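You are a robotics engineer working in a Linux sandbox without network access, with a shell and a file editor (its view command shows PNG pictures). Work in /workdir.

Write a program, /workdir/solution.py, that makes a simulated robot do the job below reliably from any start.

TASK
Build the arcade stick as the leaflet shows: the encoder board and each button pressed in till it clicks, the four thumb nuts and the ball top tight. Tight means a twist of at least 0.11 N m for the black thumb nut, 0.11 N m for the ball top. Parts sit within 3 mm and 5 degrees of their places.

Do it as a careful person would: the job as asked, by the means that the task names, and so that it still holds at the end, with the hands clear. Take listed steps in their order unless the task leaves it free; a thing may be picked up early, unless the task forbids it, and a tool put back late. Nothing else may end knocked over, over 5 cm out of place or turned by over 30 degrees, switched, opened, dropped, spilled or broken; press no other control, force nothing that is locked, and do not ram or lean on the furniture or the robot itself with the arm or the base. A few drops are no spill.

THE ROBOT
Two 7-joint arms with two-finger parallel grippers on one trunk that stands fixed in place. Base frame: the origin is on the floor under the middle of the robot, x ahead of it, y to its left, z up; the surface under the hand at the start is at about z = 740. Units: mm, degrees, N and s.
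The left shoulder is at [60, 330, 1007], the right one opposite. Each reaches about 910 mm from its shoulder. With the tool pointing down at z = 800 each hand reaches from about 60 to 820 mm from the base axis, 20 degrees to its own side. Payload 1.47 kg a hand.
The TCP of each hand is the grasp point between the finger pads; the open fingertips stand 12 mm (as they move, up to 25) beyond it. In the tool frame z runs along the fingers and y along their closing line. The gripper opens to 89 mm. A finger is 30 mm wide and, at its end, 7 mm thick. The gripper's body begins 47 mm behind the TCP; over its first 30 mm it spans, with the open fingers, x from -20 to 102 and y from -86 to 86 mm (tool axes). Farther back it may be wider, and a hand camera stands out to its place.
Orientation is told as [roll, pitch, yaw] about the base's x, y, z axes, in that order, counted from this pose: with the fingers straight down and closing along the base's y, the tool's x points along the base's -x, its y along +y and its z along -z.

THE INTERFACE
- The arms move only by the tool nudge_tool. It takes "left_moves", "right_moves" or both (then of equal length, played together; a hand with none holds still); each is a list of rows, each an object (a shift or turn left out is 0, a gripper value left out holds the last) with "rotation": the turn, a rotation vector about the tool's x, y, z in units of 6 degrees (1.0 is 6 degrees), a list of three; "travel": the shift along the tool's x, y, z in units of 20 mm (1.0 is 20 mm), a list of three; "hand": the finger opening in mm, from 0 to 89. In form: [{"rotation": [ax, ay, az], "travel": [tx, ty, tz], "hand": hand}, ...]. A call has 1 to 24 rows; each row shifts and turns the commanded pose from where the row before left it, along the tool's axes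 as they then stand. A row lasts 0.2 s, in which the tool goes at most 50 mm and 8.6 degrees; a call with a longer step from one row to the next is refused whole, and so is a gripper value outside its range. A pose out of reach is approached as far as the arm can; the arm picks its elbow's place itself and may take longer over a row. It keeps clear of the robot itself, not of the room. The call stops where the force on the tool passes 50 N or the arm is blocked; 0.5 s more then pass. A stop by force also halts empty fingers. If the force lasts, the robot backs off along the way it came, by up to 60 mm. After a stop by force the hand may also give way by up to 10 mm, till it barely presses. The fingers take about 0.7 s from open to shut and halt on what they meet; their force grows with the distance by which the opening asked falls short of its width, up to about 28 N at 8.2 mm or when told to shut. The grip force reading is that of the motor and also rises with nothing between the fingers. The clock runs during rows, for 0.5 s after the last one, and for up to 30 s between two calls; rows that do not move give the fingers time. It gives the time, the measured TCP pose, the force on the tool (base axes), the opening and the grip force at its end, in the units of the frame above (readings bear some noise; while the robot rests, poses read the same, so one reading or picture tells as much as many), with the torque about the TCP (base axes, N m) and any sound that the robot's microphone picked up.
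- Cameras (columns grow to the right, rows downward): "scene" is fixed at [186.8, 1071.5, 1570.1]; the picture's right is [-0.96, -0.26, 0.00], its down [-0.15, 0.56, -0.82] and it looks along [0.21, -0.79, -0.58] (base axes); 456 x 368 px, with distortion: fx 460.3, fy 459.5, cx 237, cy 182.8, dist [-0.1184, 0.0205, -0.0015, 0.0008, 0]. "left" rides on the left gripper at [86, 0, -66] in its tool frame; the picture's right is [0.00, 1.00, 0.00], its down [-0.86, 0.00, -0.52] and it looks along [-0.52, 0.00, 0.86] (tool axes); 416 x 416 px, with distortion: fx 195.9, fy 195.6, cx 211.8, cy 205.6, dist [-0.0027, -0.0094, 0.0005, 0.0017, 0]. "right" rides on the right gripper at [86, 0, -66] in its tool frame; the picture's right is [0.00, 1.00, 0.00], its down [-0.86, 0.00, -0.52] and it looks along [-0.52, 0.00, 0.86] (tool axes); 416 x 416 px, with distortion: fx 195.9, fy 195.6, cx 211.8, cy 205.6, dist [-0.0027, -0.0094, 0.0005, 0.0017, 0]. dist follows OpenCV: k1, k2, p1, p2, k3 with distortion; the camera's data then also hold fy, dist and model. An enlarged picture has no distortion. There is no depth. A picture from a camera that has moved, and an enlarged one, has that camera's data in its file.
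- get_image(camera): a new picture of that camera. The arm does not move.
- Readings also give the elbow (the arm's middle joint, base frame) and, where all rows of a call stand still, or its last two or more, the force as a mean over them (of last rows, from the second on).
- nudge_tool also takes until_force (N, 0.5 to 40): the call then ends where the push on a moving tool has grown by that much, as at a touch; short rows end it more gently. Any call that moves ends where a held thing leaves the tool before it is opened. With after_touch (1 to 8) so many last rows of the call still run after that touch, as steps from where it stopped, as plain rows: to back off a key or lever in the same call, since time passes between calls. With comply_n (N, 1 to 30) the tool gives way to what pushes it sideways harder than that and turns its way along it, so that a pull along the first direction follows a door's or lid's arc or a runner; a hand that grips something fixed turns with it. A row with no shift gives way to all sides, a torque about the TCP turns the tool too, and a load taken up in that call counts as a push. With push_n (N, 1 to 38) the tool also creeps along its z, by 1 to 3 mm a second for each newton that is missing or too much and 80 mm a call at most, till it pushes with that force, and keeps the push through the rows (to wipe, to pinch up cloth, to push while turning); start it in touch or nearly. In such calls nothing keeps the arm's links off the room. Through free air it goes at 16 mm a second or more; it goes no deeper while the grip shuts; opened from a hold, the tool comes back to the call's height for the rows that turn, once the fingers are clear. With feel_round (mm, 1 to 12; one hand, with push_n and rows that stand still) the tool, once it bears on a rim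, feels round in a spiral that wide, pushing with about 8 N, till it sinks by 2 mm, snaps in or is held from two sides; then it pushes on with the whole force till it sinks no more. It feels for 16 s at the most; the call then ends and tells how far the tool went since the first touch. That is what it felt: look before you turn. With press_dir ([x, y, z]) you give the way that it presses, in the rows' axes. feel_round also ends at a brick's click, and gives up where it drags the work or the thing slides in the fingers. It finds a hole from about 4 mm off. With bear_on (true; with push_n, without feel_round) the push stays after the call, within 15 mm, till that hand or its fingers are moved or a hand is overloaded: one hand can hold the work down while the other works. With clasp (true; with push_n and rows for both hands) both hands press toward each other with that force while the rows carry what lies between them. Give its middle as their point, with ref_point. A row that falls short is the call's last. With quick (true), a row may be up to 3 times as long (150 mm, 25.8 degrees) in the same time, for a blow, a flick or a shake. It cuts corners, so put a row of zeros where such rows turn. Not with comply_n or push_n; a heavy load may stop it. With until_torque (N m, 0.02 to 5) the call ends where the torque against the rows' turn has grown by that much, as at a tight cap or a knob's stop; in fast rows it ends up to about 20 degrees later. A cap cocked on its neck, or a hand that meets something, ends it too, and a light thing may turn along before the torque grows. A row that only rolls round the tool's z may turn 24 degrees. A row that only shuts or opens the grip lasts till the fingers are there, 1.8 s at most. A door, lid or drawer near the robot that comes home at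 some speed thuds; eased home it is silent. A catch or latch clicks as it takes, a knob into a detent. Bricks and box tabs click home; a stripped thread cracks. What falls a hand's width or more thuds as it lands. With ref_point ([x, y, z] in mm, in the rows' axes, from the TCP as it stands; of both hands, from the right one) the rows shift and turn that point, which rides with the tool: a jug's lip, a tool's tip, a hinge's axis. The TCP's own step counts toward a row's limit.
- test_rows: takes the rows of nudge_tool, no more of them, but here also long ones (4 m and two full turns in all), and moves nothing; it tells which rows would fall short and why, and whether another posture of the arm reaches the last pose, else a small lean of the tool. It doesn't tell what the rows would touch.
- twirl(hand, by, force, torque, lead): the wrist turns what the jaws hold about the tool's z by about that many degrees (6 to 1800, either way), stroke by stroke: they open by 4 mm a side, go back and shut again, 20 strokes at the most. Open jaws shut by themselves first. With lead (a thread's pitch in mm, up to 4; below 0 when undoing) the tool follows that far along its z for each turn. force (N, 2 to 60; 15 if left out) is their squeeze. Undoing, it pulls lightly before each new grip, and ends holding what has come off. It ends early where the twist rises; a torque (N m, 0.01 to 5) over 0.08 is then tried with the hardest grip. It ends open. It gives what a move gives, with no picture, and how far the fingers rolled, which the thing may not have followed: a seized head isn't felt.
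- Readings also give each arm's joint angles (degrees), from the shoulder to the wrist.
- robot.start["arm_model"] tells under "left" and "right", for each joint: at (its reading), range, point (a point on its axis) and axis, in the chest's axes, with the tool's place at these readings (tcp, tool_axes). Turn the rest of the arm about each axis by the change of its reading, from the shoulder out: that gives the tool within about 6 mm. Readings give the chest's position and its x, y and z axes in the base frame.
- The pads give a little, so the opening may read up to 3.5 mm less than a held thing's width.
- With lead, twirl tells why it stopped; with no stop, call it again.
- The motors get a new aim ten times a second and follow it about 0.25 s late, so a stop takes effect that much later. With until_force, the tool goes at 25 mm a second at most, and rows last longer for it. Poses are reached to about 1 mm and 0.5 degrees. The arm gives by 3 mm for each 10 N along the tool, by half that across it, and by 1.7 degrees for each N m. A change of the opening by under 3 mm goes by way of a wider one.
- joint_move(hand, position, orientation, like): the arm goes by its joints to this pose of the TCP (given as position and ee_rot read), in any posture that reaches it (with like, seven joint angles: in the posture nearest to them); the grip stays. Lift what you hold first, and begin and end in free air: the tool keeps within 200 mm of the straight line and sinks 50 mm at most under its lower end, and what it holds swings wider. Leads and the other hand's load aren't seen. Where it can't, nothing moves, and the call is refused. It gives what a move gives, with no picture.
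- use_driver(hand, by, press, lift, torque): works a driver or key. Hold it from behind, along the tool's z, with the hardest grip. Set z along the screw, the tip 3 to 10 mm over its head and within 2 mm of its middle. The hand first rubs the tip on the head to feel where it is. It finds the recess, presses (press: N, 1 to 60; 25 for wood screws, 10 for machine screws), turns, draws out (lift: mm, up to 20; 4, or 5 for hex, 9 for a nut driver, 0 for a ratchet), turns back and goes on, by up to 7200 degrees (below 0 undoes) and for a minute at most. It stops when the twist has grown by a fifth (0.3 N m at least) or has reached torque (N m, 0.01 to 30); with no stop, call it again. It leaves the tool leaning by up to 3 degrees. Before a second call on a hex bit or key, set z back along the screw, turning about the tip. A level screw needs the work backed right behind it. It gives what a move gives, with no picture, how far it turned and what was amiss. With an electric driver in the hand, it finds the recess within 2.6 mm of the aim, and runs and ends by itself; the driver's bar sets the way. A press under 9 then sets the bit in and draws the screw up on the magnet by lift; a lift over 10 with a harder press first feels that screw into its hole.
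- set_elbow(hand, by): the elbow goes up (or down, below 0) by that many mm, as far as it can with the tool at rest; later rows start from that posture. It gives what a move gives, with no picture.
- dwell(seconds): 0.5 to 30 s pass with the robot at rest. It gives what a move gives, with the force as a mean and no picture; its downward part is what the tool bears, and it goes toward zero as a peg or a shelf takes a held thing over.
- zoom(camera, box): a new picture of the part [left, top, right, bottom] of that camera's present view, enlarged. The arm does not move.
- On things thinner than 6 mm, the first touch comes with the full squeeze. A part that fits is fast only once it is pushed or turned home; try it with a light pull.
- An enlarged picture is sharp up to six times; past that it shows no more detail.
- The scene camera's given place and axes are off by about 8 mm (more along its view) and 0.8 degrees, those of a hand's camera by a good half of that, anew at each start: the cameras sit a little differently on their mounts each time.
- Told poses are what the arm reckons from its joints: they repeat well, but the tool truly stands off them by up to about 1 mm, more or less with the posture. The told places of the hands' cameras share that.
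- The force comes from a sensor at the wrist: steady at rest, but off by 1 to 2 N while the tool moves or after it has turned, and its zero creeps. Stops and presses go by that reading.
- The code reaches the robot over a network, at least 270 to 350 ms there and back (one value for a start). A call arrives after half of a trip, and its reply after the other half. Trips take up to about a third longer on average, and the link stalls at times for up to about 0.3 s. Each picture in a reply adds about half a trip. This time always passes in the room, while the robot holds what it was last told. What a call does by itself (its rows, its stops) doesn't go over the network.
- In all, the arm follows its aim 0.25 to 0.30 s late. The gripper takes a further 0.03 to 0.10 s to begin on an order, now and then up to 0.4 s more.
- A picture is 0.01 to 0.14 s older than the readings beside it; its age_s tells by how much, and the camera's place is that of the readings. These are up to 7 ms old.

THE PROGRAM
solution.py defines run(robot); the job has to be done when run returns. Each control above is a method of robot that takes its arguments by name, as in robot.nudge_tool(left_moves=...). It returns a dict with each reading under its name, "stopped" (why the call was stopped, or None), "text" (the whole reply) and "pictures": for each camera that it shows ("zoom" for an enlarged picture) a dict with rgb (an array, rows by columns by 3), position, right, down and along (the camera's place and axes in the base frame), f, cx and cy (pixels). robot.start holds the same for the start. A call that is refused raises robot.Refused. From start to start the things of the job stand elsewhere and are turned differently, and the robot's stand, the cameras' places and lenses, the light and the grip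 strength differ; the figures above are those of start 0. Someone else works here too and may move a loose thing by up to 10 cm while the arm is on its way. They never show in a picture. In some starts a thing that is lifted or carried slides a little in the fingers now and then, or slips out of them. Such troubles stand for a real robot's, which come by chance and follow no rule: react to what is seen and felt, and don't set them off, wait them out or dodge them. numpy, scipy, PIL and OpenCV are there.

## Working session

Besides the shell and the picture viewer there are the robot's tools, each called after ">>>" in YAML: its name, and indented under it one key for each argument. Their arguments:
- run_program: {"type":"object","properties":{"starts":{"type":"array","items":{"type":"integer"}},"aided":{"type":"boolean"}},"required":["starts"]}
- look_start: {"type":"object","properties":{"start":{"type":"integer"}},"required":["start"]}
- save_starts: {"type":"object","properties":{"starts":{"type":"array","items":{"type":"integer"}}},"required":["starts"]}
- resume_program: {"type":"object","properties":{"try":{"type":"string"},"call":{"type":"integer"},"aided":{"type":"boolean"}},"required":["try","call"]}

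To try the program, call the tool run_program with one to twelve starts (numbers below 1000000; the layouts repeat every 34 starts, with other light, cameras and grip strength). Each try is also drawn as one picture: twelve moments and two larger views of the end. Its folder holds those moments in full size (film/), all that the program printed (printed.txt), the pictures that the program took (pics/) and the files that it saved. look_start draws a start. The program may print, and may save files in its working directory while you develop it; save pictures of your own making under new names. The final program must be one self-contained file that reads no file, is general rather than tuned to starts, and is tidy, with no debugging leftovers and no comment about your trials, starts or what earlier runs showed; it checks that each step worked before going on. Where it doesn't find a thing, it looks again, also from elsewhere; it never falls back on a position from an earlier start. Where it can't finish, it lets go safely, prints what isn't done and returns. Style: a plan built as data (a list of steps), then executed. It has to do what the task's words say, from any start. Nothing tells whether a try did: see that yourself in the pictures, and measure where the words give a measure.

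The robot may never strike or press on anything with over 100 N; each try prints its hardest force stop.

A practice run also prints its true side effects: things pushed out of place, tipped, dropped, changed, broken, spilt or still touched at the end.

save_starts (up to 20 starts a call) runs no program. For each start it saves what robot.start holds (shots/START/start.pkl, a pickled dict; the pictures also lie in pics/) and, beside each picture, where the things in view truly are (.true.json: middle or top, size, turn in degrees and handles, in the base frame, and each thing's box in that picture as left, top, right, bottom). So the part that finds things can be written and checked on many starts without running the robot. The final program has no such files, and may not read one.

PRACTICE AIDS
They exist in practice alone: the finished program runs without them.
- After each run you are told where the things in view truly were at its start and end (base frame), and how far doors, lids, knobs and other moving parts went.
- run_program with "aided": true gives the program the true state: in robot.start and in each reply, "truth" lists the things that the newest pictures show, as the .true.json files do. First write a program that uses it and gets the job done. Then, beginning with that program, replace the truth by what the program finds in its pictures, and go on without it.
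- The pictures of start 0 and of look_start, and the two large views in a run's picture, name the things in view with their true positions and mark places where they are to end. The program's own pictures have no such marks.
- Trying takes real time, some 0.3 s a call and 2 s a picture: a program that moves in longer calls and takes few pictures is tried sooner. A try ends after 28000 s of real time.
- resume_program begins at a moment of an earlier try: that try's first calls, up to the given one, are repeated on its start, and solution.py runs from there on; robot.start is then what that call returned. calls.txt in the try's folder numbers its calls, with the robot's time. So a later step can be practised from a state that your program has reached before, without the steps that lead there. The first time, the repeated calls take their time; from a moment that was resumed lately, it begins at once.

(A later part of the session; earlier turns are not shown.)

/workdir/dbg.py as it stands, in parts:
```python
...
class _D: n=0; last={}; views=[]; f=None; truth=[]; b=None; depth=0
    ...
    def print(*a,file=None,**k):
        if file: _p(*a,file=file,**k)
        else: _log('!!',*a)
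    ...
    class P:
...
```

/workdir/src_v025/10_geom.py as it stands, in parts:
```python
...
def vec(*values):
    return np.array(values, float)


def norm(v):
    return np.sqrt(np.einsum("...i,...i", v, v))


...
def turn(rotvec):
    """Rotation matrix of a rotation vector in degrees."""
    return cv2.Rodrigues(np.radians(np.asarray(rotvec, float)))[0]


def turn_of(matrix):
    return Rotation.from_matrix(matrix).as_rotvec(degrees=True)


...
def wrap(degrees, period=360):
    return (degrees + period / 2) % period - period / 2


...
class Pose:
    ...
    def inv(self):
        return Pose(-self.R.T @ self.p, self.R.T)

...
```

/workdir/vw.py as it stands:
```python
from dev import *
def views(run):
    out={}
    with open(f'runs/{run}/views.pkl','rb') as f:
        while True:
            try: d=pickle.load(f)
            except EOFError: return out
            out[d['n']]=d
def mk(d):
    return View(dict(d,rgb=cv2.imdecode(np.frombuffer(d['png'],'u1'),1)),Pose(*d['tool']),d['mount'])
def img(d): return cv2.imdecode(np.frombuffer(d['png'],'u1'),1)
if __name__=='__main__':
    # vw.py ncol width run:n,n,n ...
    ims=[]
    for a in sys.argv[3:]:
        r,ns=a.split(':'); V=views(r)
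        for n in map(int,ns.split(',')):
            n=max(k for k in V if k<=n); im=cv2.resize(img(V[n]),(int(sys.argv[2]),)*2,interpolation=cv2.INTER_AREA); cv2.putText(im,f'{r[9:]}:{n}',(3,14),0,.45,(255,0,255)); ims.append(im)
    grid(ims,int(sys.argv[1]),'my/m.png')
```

View /workdir/my/m.png

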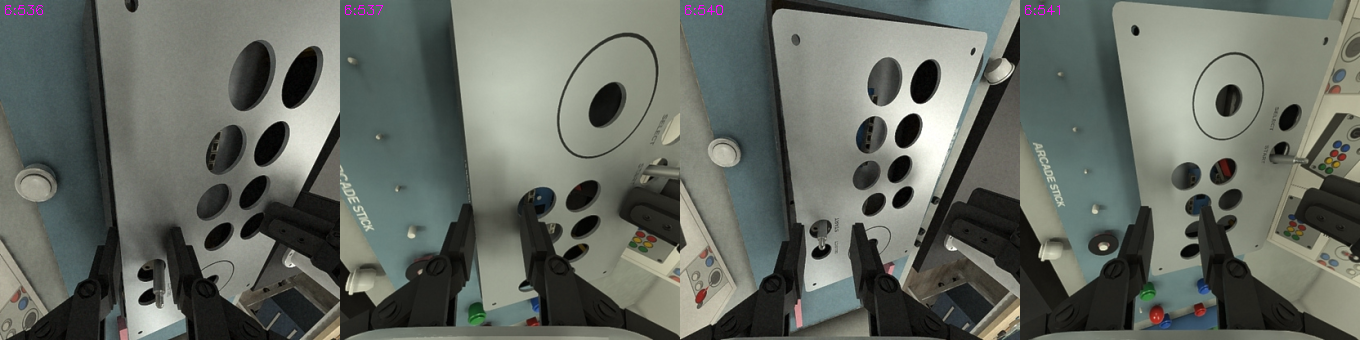

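```bash
cd /workdir; cat > t.py <<'E'
from ev import *
import os
for run in sorted(r for r in os.listdir('runs') if r.startswith(('025','024'))):
    V=views(run); o=[]
    for l in open(f'runs/{run}/log.txt'):
        if ' sight ' in l:
            n=int(l.split()[0]); a,b=(Pose(*V[k]['tcp']) for k in (n-1,n)); d=a(Z*18)-b(Z*18); o.append(f"{norm(d):.1f}")
    print(run,*o[:22])
E
python3 t.py
```

```text
024_start11 148.6 135.3 137.6 137.5
024_start13 151.4 139.4 142.0 142.1 142.2
024_start16 147.7 135.6 136.8 136.9
024_start21
024_start22 151.4 139.9 140.6 140.7
024_start24 151.2 140.9 139.9 140.1
024_start28 148.5 136.4 138.9 139.1 139.0
024_start3 152.3 141.5 141.7 141.7
024_start32 147.6 136.2 137.3 138.0
024_start33 148.5 136.8 137.0 137.3
024_start7 151.2 139.8 140.9 140.9
024_start8 151.7 140.2 140.1 139.6
025_start0 147.8 136.2 137.3 136.9 137.6 150.2 139.5 141.1 141.3 141.7 140.9 148.3 136.5 137.9 138.0 138.1 137.7 137.6 137.9 148.4 136.4 137.4
025_start1 151.4 139.8 140.2 140.1 140.6 152.0 140.2 140.8 140.6 140.0 139.9 140.9 151.9 139.6 140.0 139.7 139.5 139.3 139.9 152.3 139.5 139.7
025_start10 150.9 140.0 141.4 141.1 141.4 140.1
025_start12 151.3 139.8 140.4 140.2
025_start14 148.5 137.0 135.8 136.8 136.9
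025_start15 152.2 139.8 140.1 140.4
025_start17 151.3 139.7 140.3 140.8
025_start2 151.3 139.7 141.2 141.1
025_start4 151.7 139.2 142.1 142.2
025_start5 151.1 139.1 140.5 140.6
025_start6 147.8 136.6 136.7 137.2 148.8 136.7 139.1 138.4 138.8 148.0 136.2 136.7 136.8 147.8 136.3 137.3 137.0 136.9 137.3
025_start9 150.3 139.7 142.8 142.0 142.2
```

```bash
cd /workdir; cat > t.py <<'E'
from ev import *
import os
for run in sorted(r for r in os.listdir('runs') if r.startswith(('025','024'))):
    V=views(run); o=[]
    for l in open(f'runs/{run}/log.txt'):
        if m:=re.match(r'(\d+) \S+ sight \[([^]]*)\]y(\S+)t0',l):
            n=int(m[1]); P=Pose(vec(*map(float,m[2].split())),turn(Z*float(m[3])))
            if len(o)==0 and 780<P.p[2]<787 or len(o)==1 and P.p[2]>865 and abs(P.yaw)<2: o.append([P.inv@Pose(*V[k]['tcp']) for k in (n-1,n)])
    if len(o)==2: print(run,*(f"{np.sign(a.p[0]):+.0f} d{(b.p-a.p).round(1)} r{turn_of(b.R@a.R.T).round(1)} y{wrap(a.yaw,90):.1f}" for a,b in zip(*o)))
E
python3 t.py | sed -E 's/ +/ /g'; grep -n clasp x_clasp.py | head
```

```text
024_start11 +1 d[1.1 1.7 1. ] r[-0.3 -0.5 0.2] y0.3 -1 d[-1.2 1.5 0.2] r[-0.6 -0.3 0.5] y-0.2
024_start13 +1 d[-0. 0.2 1.9] r[ 0.1 -0.3 -0.3] y0.2 -1 d[-2.8 3.7 3.6] r[ 0.4 -0.5 0.2] y-0.2
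024_start16 +1 d[ 0.5 0.4 -0.7] r[-0. 0.1 -0.1] y0.2 -1 d[-0.7 1. 0.3] r[-0.2 -0.1 0.4] y-0.3
024_start22 +1 d[-0.8 0.6 0.3] r[ 0.6 0.1 -0. ] y0.0 -1 d[-1.5 0.7 1.5] r[-0.1 -0.1 0.7] y-0.2
024_start24 +1 d[0.2 1.5 0.3] r[ 0.5 0.1 -0. ] y0.1 -1 d[1.2 2.2 1. ] r[-0.3 0.1 0.1] y-0.2
024_start28 +1 d[0.6 0.6 1.2] r[ 0.2 -0.1 -0.2] y0.1 -1 d[-2.1 2.8 1.5] r[ 0.4 -0.3 0.4] y-0.2
024_start3 +1 d[ 0.5 1.1 -0.1] r[ 0.2 -0.2 0. ] y0.1 -1 d[0.3 2.3 2.4] r[-0. -0.2 -0.2] y0.0
024_start32 +1 d[ 0.4 1.2 -0.3] r[-0.1 0.4 0.1] y0.1 -1 d[-0.9 1.9 1.9] r[0.1 0.1 0. ] y0.2
024_start33 +1 d[0.2 1.2 0.1] r[-0.2 0.1 -0.2] y0.3 -1 d[-0.2 2.6 1.5] r[-0.1 -0.5 0.1] y-0.1
024_start7 +1 d[ 0.9 0.9 -0.4] r[-0.1 -0. -0.1] y0.2 -1 d[-0.2 0.6 1. ] r[-0.3 0. 0.3] y-0.3
024_start8 +1 d[ 0.8 1.9 -1. ] r[ 0.3 -0.1 -0. ] y0.2 -1 d[0.8 2. 0.7] r[-0.6 -0.3 -0.1] y-0.1
025_start0 +1 d[ 0.6 0.7 -0.6] r[ 0.1 -0.2 -0.1] y0.1 -1 d[-0.5 1.2 0.6] r[-0.1 -0.3 0.4] y-0.3
025_start1 +1 d[0.2 1.5 0.5] r[-0.3 -0.6 0.3] y0.1 -1 d[-0.1 3. 1.7] r[-0.7 -0.3 0.6] y-0.2
025_start10 +1 d[-0.1 -0.1 -2.6] r[0.4 0.1 0. ] y0.3 -1 d[-1.2 3. 4.7] r[-0.2 -0.1 -0.1] y-0.0
025_start12 +1 d[-0.1 0.1 0.3] r[-0.1 -0.5 -0.2] y0.2 -1 d[-0.6 0.8 1.7] r[-0.3 -0.3 0.3] y-0.1
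025_start14 +1 d[-1.2 -0.3 -2.2] r[ 0.3 -0.1 -0.1] y0.1 -1 d[-2.2 4.5 1.9] r[-0.3 -0.4 0.4] y-0.5
025_start15 +1 d[-0.2 0.4 0.3] r[ 0.2 -0.3 -0.1] y-0.0 -1 d[-0.6 1.3 1.1] r[-0. -0.7 0.5] y-0.3
025_start17 +1 d[-0.1 -0.2 1. ] r[ 0.4 -0.6 -0.2] y0.2 -1 d[-0.7 0.9 2.3] r[-0. -0.5 0.2] y-0.2
025_start2 +1 d[-0.6 1.5 0.3] r[ 0. -0.2 -0.2] y0.1 -1 d[-2.1 1.3 1. ] r[-0.3 -0.3 0.1] y0.1
025_start4 +1 d[ 1.6 1.8 -0.5] r[ 0.1 -0.4 -0.1] y0.3 -1 d[-1.4 0.3 1.8] r[-0.9 -0.4 0.5] y-0.3
025_start5 +1 d[1.3 0.4 2. ] r[-0.1 -0.6 -0.3] y0.1 -1 d[0. 1.7 1.5] r[-0.1 -0.5 0.1] y-0.1
025_start6 +1 d[ 0.5 1.3 -0.5] r[ 0. -0.3 -0.1] y0.1 -1 d[0.4 2.9 1.8] r[-0.1 -0. 0.3] y0.0
025_start9 +1 d[ 2.8 2.2 -1.8] r[0.1 0.1 0.4] y0.3 -1 d[0.6 4. 5.6] r[-0.5 0.2 0.3] y-0.1
```

```bash
cd /workdir && wc -l src/* && cat src/00_head.py src/05_kit.py src/10_geom.py src/12_block.py src/15_kinds.py
```

```text
    13 src/00_head.py
    23 src/05_kit.py
   130 src/10_geom.py
    20 src/12_block.py
   114 src/15_kinds.py
    92 src/20_view.py
    66 src/25_find.py
   227 src/30_know.py
   246 src/40_arm.py
   221 src/45_room.py
   153 src/50_grasp.py
   225 src/60_finder.py
   227 src/65_handler.py
   242 src/70_builder.py
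    96 src/80_plan.py
  2095 total
"""Builds the arcade stick kit with the two-armed robot."""
import contextlib
import copy
import itertools
import re
from dataclasses import dataclass, field, replace
from functools import cache, cached_property

import cv2
import numpy as np
from scipy.ndimage import maximum_filter1d
from scipy.optimize import least_squares
from scipy.spatial.transform import Rotation

# ---------------------------------------------------------------- the kit (mm)
# The case's frame lies in the middle of its rim, with y toward the lever's end.

CASE_HALF = (85.0, 130.0)
FLOOR, MAT, TABLE, DECK = -51.0, -55.0, -66.0, 3.0     # levels in the case's frame; the deck is the fitted panel
SHAFT = (-4, 78)
STUDS = ((-73, 118), (73, -118), (-73, -118), (73, 118))
LARGE_HOLES = {"blue": ((-39, 14), (0, 14)), "red": ((-25, -23), (14, -23)),
               "yellow": ((-25, -60), (14, -60)), "green": ((-31, -97), (8, -97))}
SMALL_HOLES = ((62, 62), (62, 28))
BUTTON_DEPTH = 17.4     # how far a button sinks into its hole before it is pressed

# The kit's work mat and what stands on it and round it, in the frame of the case as it is set out.
MAT_EXTENT = ((-194, 144), (-408, 408))
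TABLE_EXTENT = ((-242, 320), (-520, 440))
LEAFLET_FOOT, LEAFLET_SPAN = 215, (-200, 300)
TRAY_EDGE, BASKET_EDGE = -468, 435
CORNER = (-705, -682)       # where the shelves behind the robot meet the wall on its right
STANDS = ([((-149, -145), (y - 2, y + 2), MAT + 8) for y in (149, 101, 53, 5)]
          + [((-151, -143), (-52, -44), MAT + 12), ((-112, -106), (-348, -342), MAT + 12),
             ((89, 118), (-359, -302), MAT + 12), ((-159, -135), (-122, -98), MAT + 12),
             ((71, 87), (222, 358), MAT + 22), ((-137, -121), (222, 358), MAT + 22)])

# ---------------------------------------------------------------- geometry

X, Y, Z = np.eye(3)
TOOL_DOWN = np.diag([-1.0, 1.0, -1.0])


def vec(*values):
    return np.array(values, float)


def norm(v):
    return np.sqrt(np.einsum("...i,...i", v, v))


def unit(v):
    return v / np.maximum(norm(v), 1e-9)[..., None]


def turn(rotvec):
    """Rotation matrix of a rotation vector in degrees."""
    return cv2.Rodrigues(np.radians(np.asarray(rotvec, float)))[0]


def turn_of(matrix):
    return Rotation.from_matrix(matrix).as_rotvec(degrees=True)


def angle(a, b):
    return np.degrees(np.arccos(np.clip(unit(a) @ unit(b), -1, 1)))


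def swing(a, b, most=180):
    """The least rotation that takes the direction a to b, or that many degrees toward it."""
    axis = np.cross(a, b)
    if norm(axis) < 1e-6:
        axis = np.cross(a, Y if abs(unit(a)[1]) < 0.9 else X)
    return turn(unit(axis) * min(most, angle(a, b)))


def heading(v):
    return np.degrees(np.arctan2(v[1], v[0]))


def roll_pitch_yaw(matrix):
    yaw = heading(matrix[:, 0])
    rest = turn(Z * -yaw) @ matrix
    return [float(value) for value in (heading([rest[1, 1], -rest[1, 2]]), heading([rest[0, 0], -rest[2, 0]]), yaw)]


def wrap(degrees, period=360):
    return (degrees + period / 2) % period - period / 2


def down(yaw, lean=0.0):
    """Tool axes with the fingers down; a lean above 0 lifts the camera's side."""
    return turn(Z * yaw) @ TOOL_DOWN @ turn(Y * lean)


@dataclass(eq=False)
class Pose:
    p: np.ndarray
    R: np.ndarray = field(default_factory=lambda: np.eye(3))

    def __call__(self, points):
        return np.asarray(points, float) @ self.R.T + self.p

    def __matmul__(self, other):
        return Pose(self(other.p), self.R @ other.R)

    def __add__(self, shift):
        return Pose(self.p + shift, self.R)

    @property
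    def inv(self):
        return Pose(-self.R.T @ self.p, self.R.T)

    @property
    def axis(self):
        return self.R[:, 2]

    @property
    def yaw(self):
        return wrap(heading(self.R[:, 1]) - 90)

    def turn_to(self, other):
        return norm(turn_of(other.R @ self.R.T))

    def varied(self, change):
        """Shifted by change[:3] and turned about its own origin by change[3:]."""
        return Pose(self.p + change[:3], turn(change[3:]) @ self.R)

    def turned(self, rotation, pivot):
        return Pose(pivot + rotation @ (self.p - pivot), rotation @ self.R)


def between(start, end, step, turn_step, least=1):
    """Evenly spaced poses after start, up to end."""
    change = np.r_[end.p - start.p, turn_of(end.R @ start.R.T)]
    count = int(np.ceil(max(1, least, norm(change[:3]) / step, norm(change[3:]) / turn_step)))
    return [start.varied(change * k / count) for k in range(1, count + 1)]


def circle(x, y, z, radius, bright, count=40):
    """Edge samples (point, tangent, polarity); bright is 1 outside, -1 inside, 0 either."""
    a = np.arange(count) * 2 * np.pi / count
    c, s, one = np.cos(a), np.sin(a), np.ones(count)
    return np.column_stack([x + radius * c, y + radius * s, z * one, -s, c, 0 * one, bright * one])


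def line(start, end, count):
    """Edge samples of a straight edge of either polarity."""
    shares = (np.arange(count)[:, None] + 0.5) / max(count, 1)
    return np.column_stack([start + (end - start) * shares, np.tile(unit(end - start), (count, 1)), 0 * shares])


def corners(half_x, half_y, z=0.0):
    return vec([half_x, half_y, z], [-half_x, half_y, z], [-half_x, -half_y, z], [half_x, -half_y, z])


def rectangle(x, y, z, half_x, half_y, bright, count=20, trim=2.0):
    """Edge samples of a level rectangle, as for a circle, without its corners."""
    ends = corners(half_x, half_y) + [x, y, z]
    return np.array([[*(a + unit(b - a) * s), *unit(b - a), bright]
                     for a, b in zip(ends, np.roll(ends, -1, 0))
                     for s in np.linspace(trim, norm(b - a) - trim, count)])


def placed(edges, pose):
    return np.column_stack([pose(edges[:, :3]), edges[:, 3:6] @ pose.R.T, edges[:, 6:]])


@dataclass(eq=False)
class Block:
    """An obstacle that stands on the table: a rounded box up to the height of its pose."""
    pose: Pose
    half: tuple = (0.0, 0.0)
    radius: float = 0.0

    @property
    def top(self):
        return self.pose.p[2]

    def aside(self, points):
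        beyond = np.abs((points - self.pose.p) @ self.pose.R[:, :2]) - self.half
        return norm(np.maximum(beyond, 0)) + np.minimum(beyond.max(-1), 0) - self.radius

    def distance(self, points):
        aside, above = self.aside(points), points[..., 2] - self.top
        return np.where((aside > 0) & (above > 0), np.hypot(aside, above), np.maximum(aside, above))


# ---------------------------------------------------------------- the parts

@dataclass(eq=False)
class Kind:
    """A part's shape about its middle, with the case's axes as it is fitted."""
    name: str
    size: tuple
    marks: np.ndarray       # edge samples, beside the outline of a round part
    profile: tuple = ()     # (radius, z) of a round part, from its foot up
    tilts: tuple = (0,)     # how it may lie, turned about its y
    symmetry: int = 0       # the turn after which it looks the same, if it is not round
    grip_z: tuple = ()      # the best and the highest place for the fingertips
    waist: float = 1.0      # where the fingertips of two hands meet when it is handed over
    leans: bool = False     # it rests at any slant
    colours: tuple = ()     # what its colour may be taken for
    side_marks: tuple = ()  # edge samples of its side, for when it has fallen over

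    def width(self, end):
        """Its width between fingers that hold its top (end 1) or its foot (end -1)."""
        return max((2 * radius for radius, z in self.profile if (z - self.waist) * end > 0.6), default=self.size[0])

    @cached_property
    def hull(self):
        if self.profile:
            return np.vstack([circle(0, 0, z, radius, 0, 24)[:, :3] for radius, z in self.profile])
        return np.vstack([corners(self.size[0] / 2, self.size[1] / 2, s * self.size[2] / 2) for s in (-1, 1)])

    @cached_property
    def rests(self):
        """The poses in which it can rest on a level at height 0."""
        poses = []
        for tilt in self.tilts:
            for yaw in range(0, 360 if 45 < tilt < 135 else self.symmetry or 1, 4 if self.symmetry else 15):
                axes = turn(Z * yaw) @ turn(Y * tilt)
                poses.append(Pose(-Z * (self.hull @ axes[2]).min(), axes))
        return poses

    def edges(self, view, pose):
        """Its edge samples that the view can see, in its own frame."""
        if not self.profile:
            return np.vstack(self.side_marks) if self.side_marks and pose.axis[2] < 0.7 else self.marks
        eye = pose.inv(view.pose.p)
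        return placed(self.outline(round(angle(eye, Z)), 1.2 ** round(np.log(norm(eye)) / np.log(1.2))),
                      Pose(np.zeros(3), turn(Z * heading(eye))))

    @cache
    def outline(self, slant, distance):
        """The edge samples of a round part, as seen from that many degrees off its axis toward x."""
        eye = turn(Y * slant) @ Z * distance
        if self is BALL:
            radius = self.size[0] / 2
            return placed(circle(0, 0, 0, radius / np.sqrt(1 - (radius / norm(eye)) ** 2), 0, 60),
                          Pose(np.zeros(3), swing(Z, eye)))
        outline = [circle(0, 0, z, radius, 0, 36) for radius, z in self.profile]
        for (r0, z0), (r1, z1) in zip(self.profile, self.profile[1:]):
            cosine = (r0 + (r1 - r0) * (eye[2] - z0) / max(z1 - z0, 1e-3)) / max(norm(eye[:2]), 1e-3)
            for side in (-1, 1) if abs(cosine) < 1 else ():
                out = turn(Z * (heading(eye) + side * np.degrees(np.arccos(cosine))))[:, 0]
                outline.append(line(out * r0 + Z * z0, out * r1 + Z * z1, int(12 * (z1 - z0) / self.size[0])))
        outline = np.vstack(outline)
        return np.vstack([outline[self.in_the_open(outline, eye, 1)], self.marks[self.in_the_open(self.marks, eye, -0.03)]])

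    def in_the_open(self, edges, eye, until):
        """Whether the sight line to each sample misses the body, up to until times its size beyond it."""
        steps = np.linspace(-1, until, 70)[:, None, None] * max(self.size)
        points = edges[:, :3] + unit(edges[:, :3] - eye) * steps
        radii, heights = np.transpose(self.profile)
        return (norm(points[..., :2]) > np.interp(points[..., 2], heights, radii, 0, 0) - 0.15).all(0)


def rings(*circles):
    return np.vstack([circle(0, 0, z, radius, 0, count) for radius, z, count in circles])


def button(name, radius, colours):
    profile = ((radius - 2.6, -13), (radius - 0.2, -8), (radius - 0.2, 5.3), (radius + 1.6, 5.4),
               (radius + 1.6, 8.2), (radius - 2.4, 8.3), (radius - 2.4, 12), (radius - 9, 13))
    return Kind(name, (2 * radius + 3, 2 * radius + 3, 26), rings((radius - 2.2, 9, 32), (radius - 2.6, -13, 32)),
                profile, (0, 82, 180), grip_z=(0.5, 6.1), colours=colours)


LARGE = button("large button", 15, tuple(LARGE_HOLES))
SMALL = button("small button", 12, ("white", "gray"))
NUT = Kind("thumb nut", (16, 16, 14), rings((2.2, 7, 12), (7.3, 7, 16), (2.2, -7, 12), (4.6, -7, 16)),
           ((4.6, -7), (4.6, -2.1), (7.5, -2), (7.8, 6.4), (7.3, 7)), (0, 54, 90, 180),
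           grip_z=(-3, 1), waist=-1.7, colours=("black", "gray"))
SLEEVE = Kind("shaft sleeve", (14, 14, 33), rings((5, 16.5, 20), (5, -16.5, 20)), ((7, -16.5), (7, 16.5)),
              (0, 90), grip_z=(4, 9), colours=("black", "gray"))
WASHER = Kind("dust washer", (42, 42, 2), rings((7.6, 1, 14)), ((21, -1), (21, 1)), grip_z=(-3.5, -1.6), waist=0)
BALL = Kind("ball top", (34.7, 34.7, 34.7), rings((17.3, 0, 40)),
            tuple((17.3 * np.cos(a), 17.3 * np.sin(a)) for a in np.linspace(-1.5, 1.5, 7)),
            grip_z=(-9, -4), waist=-1, colours=("red",))
LEVER = Kind("lever unit", (52, 52, 48),
             np.vstack([rectangle(0, 0, 24, 26, 26, 0, 16)] + [circle(*c, 2.6, 0, 8) for c in corners(20, 20, 24.5)]),
             tilts=(0, 90), symmetry=90, grip_z=(10, 16),
             side_marks=(*(line(vec(-26, -26, z), vec(-26, 26, z), 10) for z in (-24, -17, 19, 23.5)),
                         *(line(vec(-24, y, -17), vec(-24, y, 19), 10) for y in (-24, 24)),
                         *(line(vec(0, y, 30), vec(0, y, 56), 8) for y in (-4.5, 4.5)),
                         placed(rectangle(-8.7, 0, 26, 5.7, 14, 0, 5, 1), Pose(np.zeros(3), turn(Y * -90)))))
BOARD = Kind("encoder board", (44, 88, 17),
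             np.vstack([rectangle(0, 0, -0.8, 7, 7, 0, 6, 1)]
                       + [line(vec(-13, y, -1.8), vec(13, y, -1.8), 8) for y in (-44, 44)]
                       + [line(vec(x, -38, 8.5), vec(x, 38, 8.5), 16) for x in (-22, -15, 15, 22)]
                       + [line(vec(x - 3.5, y, 8.5), vec(x + 3.5, y, 8.5), 4) for x, y, _ in corners(18.5, 38)]),
             tilts=(0, -14, 14), symmetry=180, grip_z=(-0.5, 4), leans=True)
OUTLINE = Kind("case", (170, 260, 0), rectangle(0, 0, 0, *CASE_HALF, 0, 40, 12), symmetry=180)
LEVER_SEAT = Kind("lever's seat", (60, 60, 0), rectangle(*SHAFT, -33, 30, 30, 0), symmetry=360)
PANEL = Kind("button panel", (170, 260, 3),
             np.vstack([rectangle(0, 0, 1.5, *CASE_HALF, 0, 20, 12), circle(*SHAFT, 1.5, 11.7, 0, 20)]
                       + [circle(*hole, 1.5, 15, 0, 12) for holes in LARGE_HOLES.values() for hole in holes]
                       + [circle(*hole, 1.5, 12, 0, 20) for hole in SMALL_HOLES]), symmetry=360)
SINGLE_LEVELS = {PANEL: (MAT + 22, MAT + 4), LEVER: (MAT, TABLE), BOARD: (MAT + 3,), WASHER: (MAT + 12.5, MAT - 4, DECK)}
```

```bash
cd /workdir && cat src/20_view.py src/25_find.py src/30_know.py
```

```text
# ---------------------------------------------------------------- pictures

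CAMERA = Pose(vec(86.4, 0, -66), vec([0, -0.8559, -0.5171], [1, 0, 0], [0, -0.5171, 0.8559]))


def sample(image, uv):
    """Image values at pixel places of any shape (..., 2)."""
    flat = uv.reshape(-1, uv.shape[-2], 2).astype(np.float32)
    out = cv2.remap(image, flat, None, cv2.INTER_LINEAR, borderMode=cv2.BORDER_REPLICATE)
    return out.reshape(uv.shape[:-1] + image.shape[2:])


class View:
    """An undistorted picture with its camera's pose."""

    def __init__(self, picture, tool, mount):
        self.rgb = cv2.GaussianBlur(np.asarray(picture["rgb"], np.float32), (0, 0), 0.7)
        self.gray = self.rgb.mean(axis=2)
        self.size = vec(*self.gray.shape[::-1])
        self.told_f, self.centre = picture["f"], vec(picture["cx"], picture["cy"])
        self.tool = tool
        self.set_mount(mount)

    def set_mount(self, mount):
        self.pose = self.tool @ CAMERA.varied(mount[:6])
        self.f = self.told_f * (1 + mount[6] / 100)

    def project(self, points):
        local = (points - self.pose.p) @ self.pose.R
        return local[..., :2] / np.maximum(local[..., 2:], 1.0) * self.f + self.centre

    def ray(self, uv):
        xy = (np.asarray(uv, float) - self.centre) / self.f
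        return unit(np.concatenate([xy, np.ones_like(xy[..., :1])], -1) @ self.pose.R.T)

    def on_level(self, uv, z):
        ray = self.ray(uv)
        return self.pose.p + ray * (z - self.pose.p[2]) / ray[..., 2:]

    def scale(self, point):
        """Pixels to a mm at that point."""
        return self.f / max((point - self.pose.p) @ self.pose.axis, 1.0)

    def inside(self, uv, margin=2):
        return ((uv > margin) & (uv < self.size - 1 - margin)).all(-1)

    def trace(self, edges):
        """Where edge samples lie in the picture, and their normals there."""
        uv = self.project(edges[:, :3])
        along = unit(self.project(edges[:, :3] + 0.1 * edges[:, 3:6]) - uv)
        return uv, np.column_stack([-along[:, 1], along[:, 0]])

    @cached_property
    def tones(self):
        """The picture with its shadows brightened."""
        return 16 * np.sqrt(self.rgb + 4)

    @cached_property
    def grain(self):
        return edge_grain(self.tones)


def doubled(normal):
    """A direction with its angle doubled, so that it equals its opposite."""
    return np.stack([normal[..., 0] ** 2 - normal[..., 1] ** 2, 2 * normal[..., 0] * normal[..., 1]], -1)


def edge_grain(image):
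    """The doubled direction of the edges at each pixel, nearly of length 1 where they stand out of the noise."""
    slope = np.stack(np.gradient(image, axis=(1, 0)), -1)
    strength = cv2.GaussianBlur((slope ** 2).sum((2, 3)), (0, 0), 0.8)
    return cv2.GaussianBlur(doubled(slope).sum(2), (0, 0), 0.8) / (strength + 6 * np.median(strength) + 20)[..., None]


def match_edges(view, edges, reach, image=None, least=2.0):
    """Seeks each edge sample within reach pixels: its place, its normal, and if it is seen.

    In a given gray image the edges' polarity counts; else any change of colour does.
    """
    uv, normal = view.trace(edges)
    steps = np.arange(-round(reach * 2) - 2, round(reach * 2) + 3) / 2
    profile = sample(view.tones if image is None else image, uv[:, None] + normal[:, None] * steps[:, None])
    slope = profile[:, 2:] - profile[:, :-2]
    slope = norm(slope) if image is None else slope * edges[:, 6:7]
    before, here, after, steps = slope[:, :-2], slope[:, 1:-1], slope[:, 2:], steps[2:-2]
    merit = np.where((here >= before) & (here > after), here, 0) * (1 - 0.5 * (steps / (reach + 0.5)) ** 2)
    rows, best = np.arange(len(uv)), merit.argmax(1)
    a, b, c = before[rows, best], here[rows, best], after[rows, best]
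    offset = steps[best] + np.clip(0.25 * (c - a) / np.maximum(2 * b - a - c, 1e-6), -0.5, 0.5)
    return uv + normal * offset[:, None], normal, (merit[rows, best] > least) & view.inside(uv)


# ---------------------------------------------------------------- the case

RIM = rectangle(0, 0, -1, *CASE_HALF, 1, 50, 12)
MAT_TINT = np.float32([-2.5, 1.5, 1.5])


def ground_of(view, z, pitch, border=20):
    """A level grid over what the view shows at height z."""
    ends = view.on_level((corners(1, 1)[:, :2] + 1) * view.size / 2, z)
    low, high = np.maximum(ends.min(0), view.pose.p - 420) - border, np.minimum(ends.max(0), view.pose.p + 420) + border
    return np.dstack(np.meshgrid(np.arange(low[0], high[0], pitch), np.arange(low[1], high[1], pitch), [z], indexing="ij"))


def faces_camera(view, edges, up=Z):
    """Whether the upright wall under each edge sample is turned toward the camera."""
    return ((view.pose.p - edges[:, :3]) * np.cross(edges[:, 3:6], up)).sum(1) > -2


def search_level(view, edges, z, yaws, pitch, image=None):
    """The level pose at height z at which the edge samples match the picture best, and its score."""
    half = int(norm(edges[:, :2]).max() / pitch) + 2
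    grid = ground_of(view, z, pitch, half * pitch)
    uv = view.project(grid)
    if image is None:
        slope = -edge_grain(sample(view.tones, uv)) * [1, -1]
    else:
        slope = np.dstack(np.gradient(cv2.GaussianBlur(sample(image, uv), (0, 0), 1.0)))
        slope /= norm(slope)[..., None] + 3
    slope, best = np.float32(slope * view.inside(uv)[..., None]), (None, -1.0)
    for yaw in yaws:
        turned = placed(edges, Pose(np.zeros(3), turn(Z * yaw)))
        normal = np.cross(turned[:, 3:6], Z)[:, :2]
        kernel = np.zeros((2 * half + 1, 2 * half + 1, 2), np.float32)
        cells = np.round(turned[:, :2] / pitch).astype(int) + half
        np.add.at(kernel, (cells[:, 0], cells[:, 1]), doubled(normal) if image is None else normal * turned[:, 6:7])
        score = cv2.matchTemplate(slope, kernel, cv2.TM_CCORR) / len(edges)
        if score.max() > best[1]:
            row, column = np.unravel_index(score.argmax(), score.shape)
            best = Pose(grid[row + half, column + half], turn(Z * yaw)), score.max()
    return best


def calibrate(views, case):
    """The camera's mount and the case's pose that best explain the rim in all views."""
    def moved(x):
        return case.varied(np.r_[x[7:10], 0, 0, x[10]])

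    def misses(x):
        rim = moved(x)(RIM[:, :3])
        out = [x[:7] * [0.05, 0.05, 0.05, 0.5, 0.5, 0.5, 5]]
        for view, (found, normal, seen) in zip(views, matches):
            view.set_mount(x[:7])
            out.append(((view.project(rim) - found) * normal).sum(1)[seen])
        return np.concatenate(out)

    x = np.zeros(11)
    for reach in (16, 10, 5, 2, 2):
        edges, matches = placed(RIM, moved(x)), []
        for view in views:
            view.set_mount(x[:7])
            found, normal, seen = match_edges(view, edges, reach, view.rgb @ MAT_TINT if reach > 2 else view.gray, 4)
            matches.append((found, normal, seen & ~faces_camera(view, edges)))
        x = least_squares(misses, x, loss="cauchy", f_scale=reach / 3).x
    return x[:7], moved(x), np.mean(np.abs(misses(x)) < 0.7)


# ---------------------------------------------------------------- recognising parts

FREE = np.eye(6)
LEVEL = FREE[[0, 1, 5]]
HUES = {"red": 0, "yellow": 50, "green": 130, "blue": 222}
SURE = 1.0          # the score of a part that has been seen closely
SMALL_PARTS = (LARGE, BALL, SMALL, NUT, SLEEVE)


@dataclass(eq=False)
class Thing:
    kind: Kind
    pose: Pose
    colour: str = ""
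    score: float = 0.0

    @property
    def hull(self):
        return self.pose(self.kind.hull)

    @property
    def foot(self):
        return vec(*self.pose.p[:2], self.hull[:, 2].min())

    @property
    def blocks(self):
        top = Pose(vec(*self.pose.p[:2], self.hull[:, 2].max()), turn(Z * self.pose.yaw))
        if self.kind.profile or self.lies:
            return [Block(top, radius=norm((self.hull - top.p)[:, :2]).max())]
        return [Block(top, vec(*self.kind.size[:2]) / 2)] + [Block(top + Z * 44, radius=5)] * (self.kind is LEVER)

    @property
    def lies(self):
        return abs(self.pose.axis[2]) < 0.5

    def matches(self, kind, colour):
        return self.kind is kind and colour in ("", self.colour)

    def overlaps(self, other):
        return any(a.blocks[0].aside(b.pose.p) < min(b.kind.size[0] / 3, 5) for a, b in ((self, other), (other, self)))


def doubt(thing):
    return -thing.score


def grid_of(*ranges):
    """All combinations of values; a range is 0 or (half its width, its step)."""
    axes = [np.arange(-(r[0] // r[1]), r[0] // r[1] + 1) * r[1] if r else [0.0] for r in ranges]
    return np.stack(np.meshgrid(*axes), -1).reshape(-1, len(ranges))


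def best_change(views, thing, changes):
    """The thing after that one of the changes of its pose with which its edges match the views best."""
    turns = Rotation.from_rotvec(changes[:, 3:], degrees=True).as_matrix() if changes[:, 3:].any() else None
    scores = 0
    for view in views:
        edges = placed(thing.kind.edges(view, thing.pose), thing.pose)
        uv, normal = view.trace(edges)
        if turns is None:
            uv = uv + (view.project(thing.pose.p + changes[:, :3]) - view.project(thing.pose.p))[:, None]
        else:
            uv = view.project((edges[:, :3] - thing.pose.p) @ turns.transpose(0, 2, 1) + thing.pose.p + changes[:, None, :3])
        scores = scores + sample(view.grain, uv).reshape(len(uv), -1) @ doubled(normal).ravel() / len(edges)
    return replace(thing, pose=thing.pose.varied(changes[scores.argmax()]), score=scores.max() / len(views))


def refine(views, thing, freedom, reaches=(1.6, 0.9, 0.6)):
    """Fits the thing's edges to the views along the rows of freedom; the score is the share that is found."""
    pose = thing.pose
    for reach in reaches:
        parts = []
        for view in views:
            edges, scale = placed(thing.kind.edges(view, pose), pose), view.scale(pose.p)
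            found, normal, seen = match_edges(view, edges, max(1.5, reach * scale))
            trust = seen * np.clip(4 * (sample(view.grain, found) * doubled(normal)).sum(1) - 0.5, 0, 1)
            points, normal = edges[:, :3], normal / max(1.0, 0.4 * scale)
            moves = freedom[:, None, :3] + np.cross(np.radians(freedom[:, None, 3:]), points - pose.p)
            uv = view.project(points)
            parts.append((((view.project(points + moves) - uv) * normal).sum(2).T, ((found - uv) * normal).sum(1), trust))
        slopes, misses, trust = map(np.concatenate, zip(*parts))
        x = np.zeros(len(freedom))
        for slack in (3 * reach, 2 * reach, reach, reach):
            weighted = slopes.T * trust / (1 + ((misses - slopes @ x) / slack) ** 2)
            x = np.linalg.solve(weighted @ slopes + 0.02 * np.eye(len(x)), weighted @ misses)
        shares = [np.mean(trust * np.exp(-(misses - slopes @ x) ** 2)) for slopes, misses, trust in parts]
        pose = pose.varied(x @ freedom)
    return replace(thing, pose=pose, score=(np.mean(shares) + np.min(shares)) / 2)


def depth_ways(views, thing):
    """Shifts along the first view's sight line and across both sight lines, and the two ways to lean."""
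    first, second = (unit(thing.pose.p - view.pose.p) for view in views)
    return vec([*first, 0, 0, 0], [*unit(np.cross(first, second)), 0, 0, 0], *FREE[3:5])


def leaning(views, thing):
    """Finds the height and the lean of a thing that roughly fits the first of two views."""
    thing = best_change(views, thing, grid_of((30, 2), 0, (24, 4), (24, 4)) @ depth_ways(views, thing))
    thing = best_change(views, thing, grid_of((3, 1), (3, 1), (3, 1), 0, 0, (3, 1.5)))
    return refine(views, thing, FREE, (2.5, 1.6, 0.9, 0.6))


def resting(views, thing, levels):
    """Finds the height of a thing that fits the first of two views, which may disagree a little sideways."""
    first, second, ways = views[0], copy.copy(views[1]), depth_ways(views, thing)
    moved = best_change([second], thing, grid_of((26, 0.7), (2, 0.25), 0, 0) @ ways)
    slack = ways[1, :3] * ((moved.pose.p - thing.pose.p) @ ways[1, :3])
    second.pose += -slack
    thing = refine([first, second], replace(moved, pose=moved.pose + -slack), FREE[[0, 1, 2, 5]])
    rise = min((level - thing.foot[2] for level in levels), key=abs, default=99)
    if abs(rise) > 2.2:
        return replace(thing, score=0.7 * thing.score)
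    return replace(thing, pose=Pose(first.on_level(first.project(thing.pose.p), thing.pose.p[2] + rise), thing.pose.R))


def recognise(views, kinds, foot, levels=(), reach=10.0):
    """The best guess at what rests near foot. With two views, guesses that rest on one of the levels go first."""
    first, guesses = views[0], []
    step = np.clip(3 / first.scale(foot), 0.8, 1.4)
    shifts = grid_of((reach, step), (reach, step), 0, 0, 0, 0)
    for kind in kinds:
        rough = sorted((best_change([first], Thing(kind, rest + foot), shifts) for rest in kind.rests), key=doubt)
        best_of_tilt = {round(thing.pose.axis[2], 1): thing for thing in reversed(rough)}
        guesses += [refine([first], thing, FREE if kind.leans and len(views) == 1 else LEVEL, (2, 1))
                    for thing in dict.fromkeys([*rough[:3], *best_of_tilt.values()])]
    if len(views) == 2:
        things = [resting(views, thing, levels) for thing in guesses if not thing.kind.leans]
        if all(thing.score < 0.45 for thing in things):
            tilted = [leaning(views, thing) for thing in sorted(guesses, key=doubt)[:6] if thing.kind is not BALL]
            things += [replace(thing, score=thing.score * (1 if thing.kind.leans else 0.75)) for thing in tilted]
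        guesses = [replace(thing, score=thing.score * (thing.foot[2] > min(levels, default=0) - 9)) for thing in things]
    best = min(guesses, key=doubt)
    return replace(best, colour=colour_at(first, best.pose.p, 0.42 * min(best.kind.size[:2])))


def colour_at(view, point, radius):
    """Names the colour round a point by its richest pixels, or its tone by what lies about it."""
    uv, scale = view.project(point), view.scale(point)
    disc = np.vstack([circle(0, 0, 0, radius * share, 0, 16)[:, :2] for share in (0.4, 0.6, 0.8, 1)])
    pixels = sample(view.rgb, uv + disc * scale)
    richness = np.ptp(pixels, axis=1) / (pixels.max(1) + 25)
    if np.percentile(richness, 75) > 0.38:
        hue = cv2.cvtColor(pixels[richness >= np.median(richness)].mean(0)[None, None], cv2.COLOR_RGB2HSV)[0, 0, 0]
        return min(HUES, key=lambda name: abs(wrap(hue - HUES[name])))
    around = np.percentile(sample(view.gray, uv + circle(0, 0, 0, radius + 14, 0)[:, :2] * scale), 70)
    return ("black", "gray", "white")[np.searchsorted([0.7, 1.05], np.median(pixels) / around)]


def blobs(view, z):
    """Places at height z where something small differs from its ground."""
    grid = ground_of(view, z, 2.0)
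    uv = view.project(grid)
    top = np.uint8(np.minimum(sample(view.tones, uv), 255))
    places = []
    for window, spread in ((31, 4.5), (17, 2.0)):
        odd = np.minimum(norm(np.float32(top) - cv2.medianBlur(top, window)) / 30, 1)
        odd = cv2.GaussianBlur(odd, (0, 0), spread) * view.inside(uv, 6)
        for place in grid[(odd >= cv2.dilate(odd, np.ones((9, 9)))) & (odd > 0.22 + 0.012 * (31 - window))]:
            if all(norm(place - other) > 9 for other in places):
                places.append(place)
    return places


def lookalikes(colour):
    return [kind for kind in SMALL_PARTS if colour in kind.colours]


def stands_out(view, thing):
    """How far the thing differs from its ground on all sides, and that ground is plain: 0 to 1."""
    middle, ways = view.project(thing.pose.p), circle(0, 0, 0, 1, 0, 24)[:, :2]
    rim = view.project(thing.hull) - middle
    rim = rim[(rim @ ways.T).argmax(0)]
    inner, outer = sample(view.tones, middle + 0.75 * rim), sample(view.tones, middle + rim + 6 * ways * view.scale(thing.pose.p))
    plain = (norm(outer[:, None] - outer) < 30).mean(1).max()
    return np.minimum(norm(inner - outer) / 14, 1).mean() ** 2 * (1 + plain) / 2


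def small_thing(view, foot):
    """A guess at what a blob of the view is, by its colour and its edges."""
    thing = recognise([view], lookalikes(colour_at(view, foot + Z * 8, 7)), foot, reach=9)
    if thing.kind in (NUT, SLEEVE):
        thing.score *= stands_out(view, thing)
    thing.score *= thing.colour in thing.kind.colours
    return thing


def single_thing(view, kind, level):
    """The best match in the view for a part that there is only one of, with its foot at that height."""
    middle = Pose(vec(*view.pose.p[:2], level + kind.size[2] / 2))
    edges, pitch = kind.edges(view, middle), 4.0 if kind is PANEL else 2.0
    pose, _ = search_level(view, edges, middle.p[2] + np.median(edges[:, 2]), range(0, kind.symmetry or 1, 5), pitch)
    return refine([view], Thing(kind, Pose(vec(*pose.p[:2], middle.p[2]), pose.R)), LEVEL, (2 * pitch, 2, 1))


def in_fingers(view, thing):
    """A held thing as its hand's camera sees it; its distance from the camera is taken on trust."""
    ray, closing = unit(thing.pose.p - view.pose.p), view.tool.R[:, 1]
    ways = vec([*np.cross(closing, ray), 0, 0, 0], [*closing, 0, 0, 0], [*ray, 0, 0, 0], [0, 0, 0, *closing])
    ways[3] *= thing.kind is not BALL
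    unmoved = refine([view], thing, ways)
    moved = best_change([view], thing, grid_of((12, 0.3), 0, (6, 3), 0) @ ways)
    moved = refine([view], best_change([view], moved, grid_of((3, 0.3), 0, (4, 2), (24, 3)) @ ways), ways)
    seen = moved if moved.score > unmoved.score + 0.05 else unmoved
    return replace(seen, pose=seen.pose + ray * ((thing.pose.p - seen.pose.p) @ ray))


def dark_spot(view, ball):
    """The direction from the ball's middle to the spot that looks most like its hole, and how dark that is."""
    ball = refine([view], ball, view.pose.R.T[:2] @ FREE[:3], (2.5, 1.6, 0.9))
    radius, spots = ball.kind.size[0] / 2, grid_of((68, 1.5), (68, 1.5), 0)
    turns = swing(Z, view.pose.p - ball.pose.p) @ Rotation.from_rotvec(spots[norm(spots) < 68], degrees=True).as_matrix()

    def ring(span):
        ways = unit(circle(0, 0, radius, span, 0, 12)[:, :3])
        return sample(view.rgb, view.project(ball.pose.p + radius * ways @ turns.transpose(0, 2, 1))).T
    red, green, _ = ring(4.6)
    darkness = 1 - (ring(1.9)[0].mean(0) + 8) / (np.percentile(np.clip(2 * (red - green), 0, red), 20, axis=0) + 8)
    return turns[darkness.argmax(), :, 2], darkness.max()


def with_hole(views, ball):
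    """The ball with its axis through the hole that one of the views shows; None if they show none."""
    way, darkness = max((dark_spot(view, ball) for view in views), key=lambda spot: spot[1])
    return replace(ball, pose=Pose(ball.pose.p, swing(-Z, way))) if darkness > 0.22 else None
```

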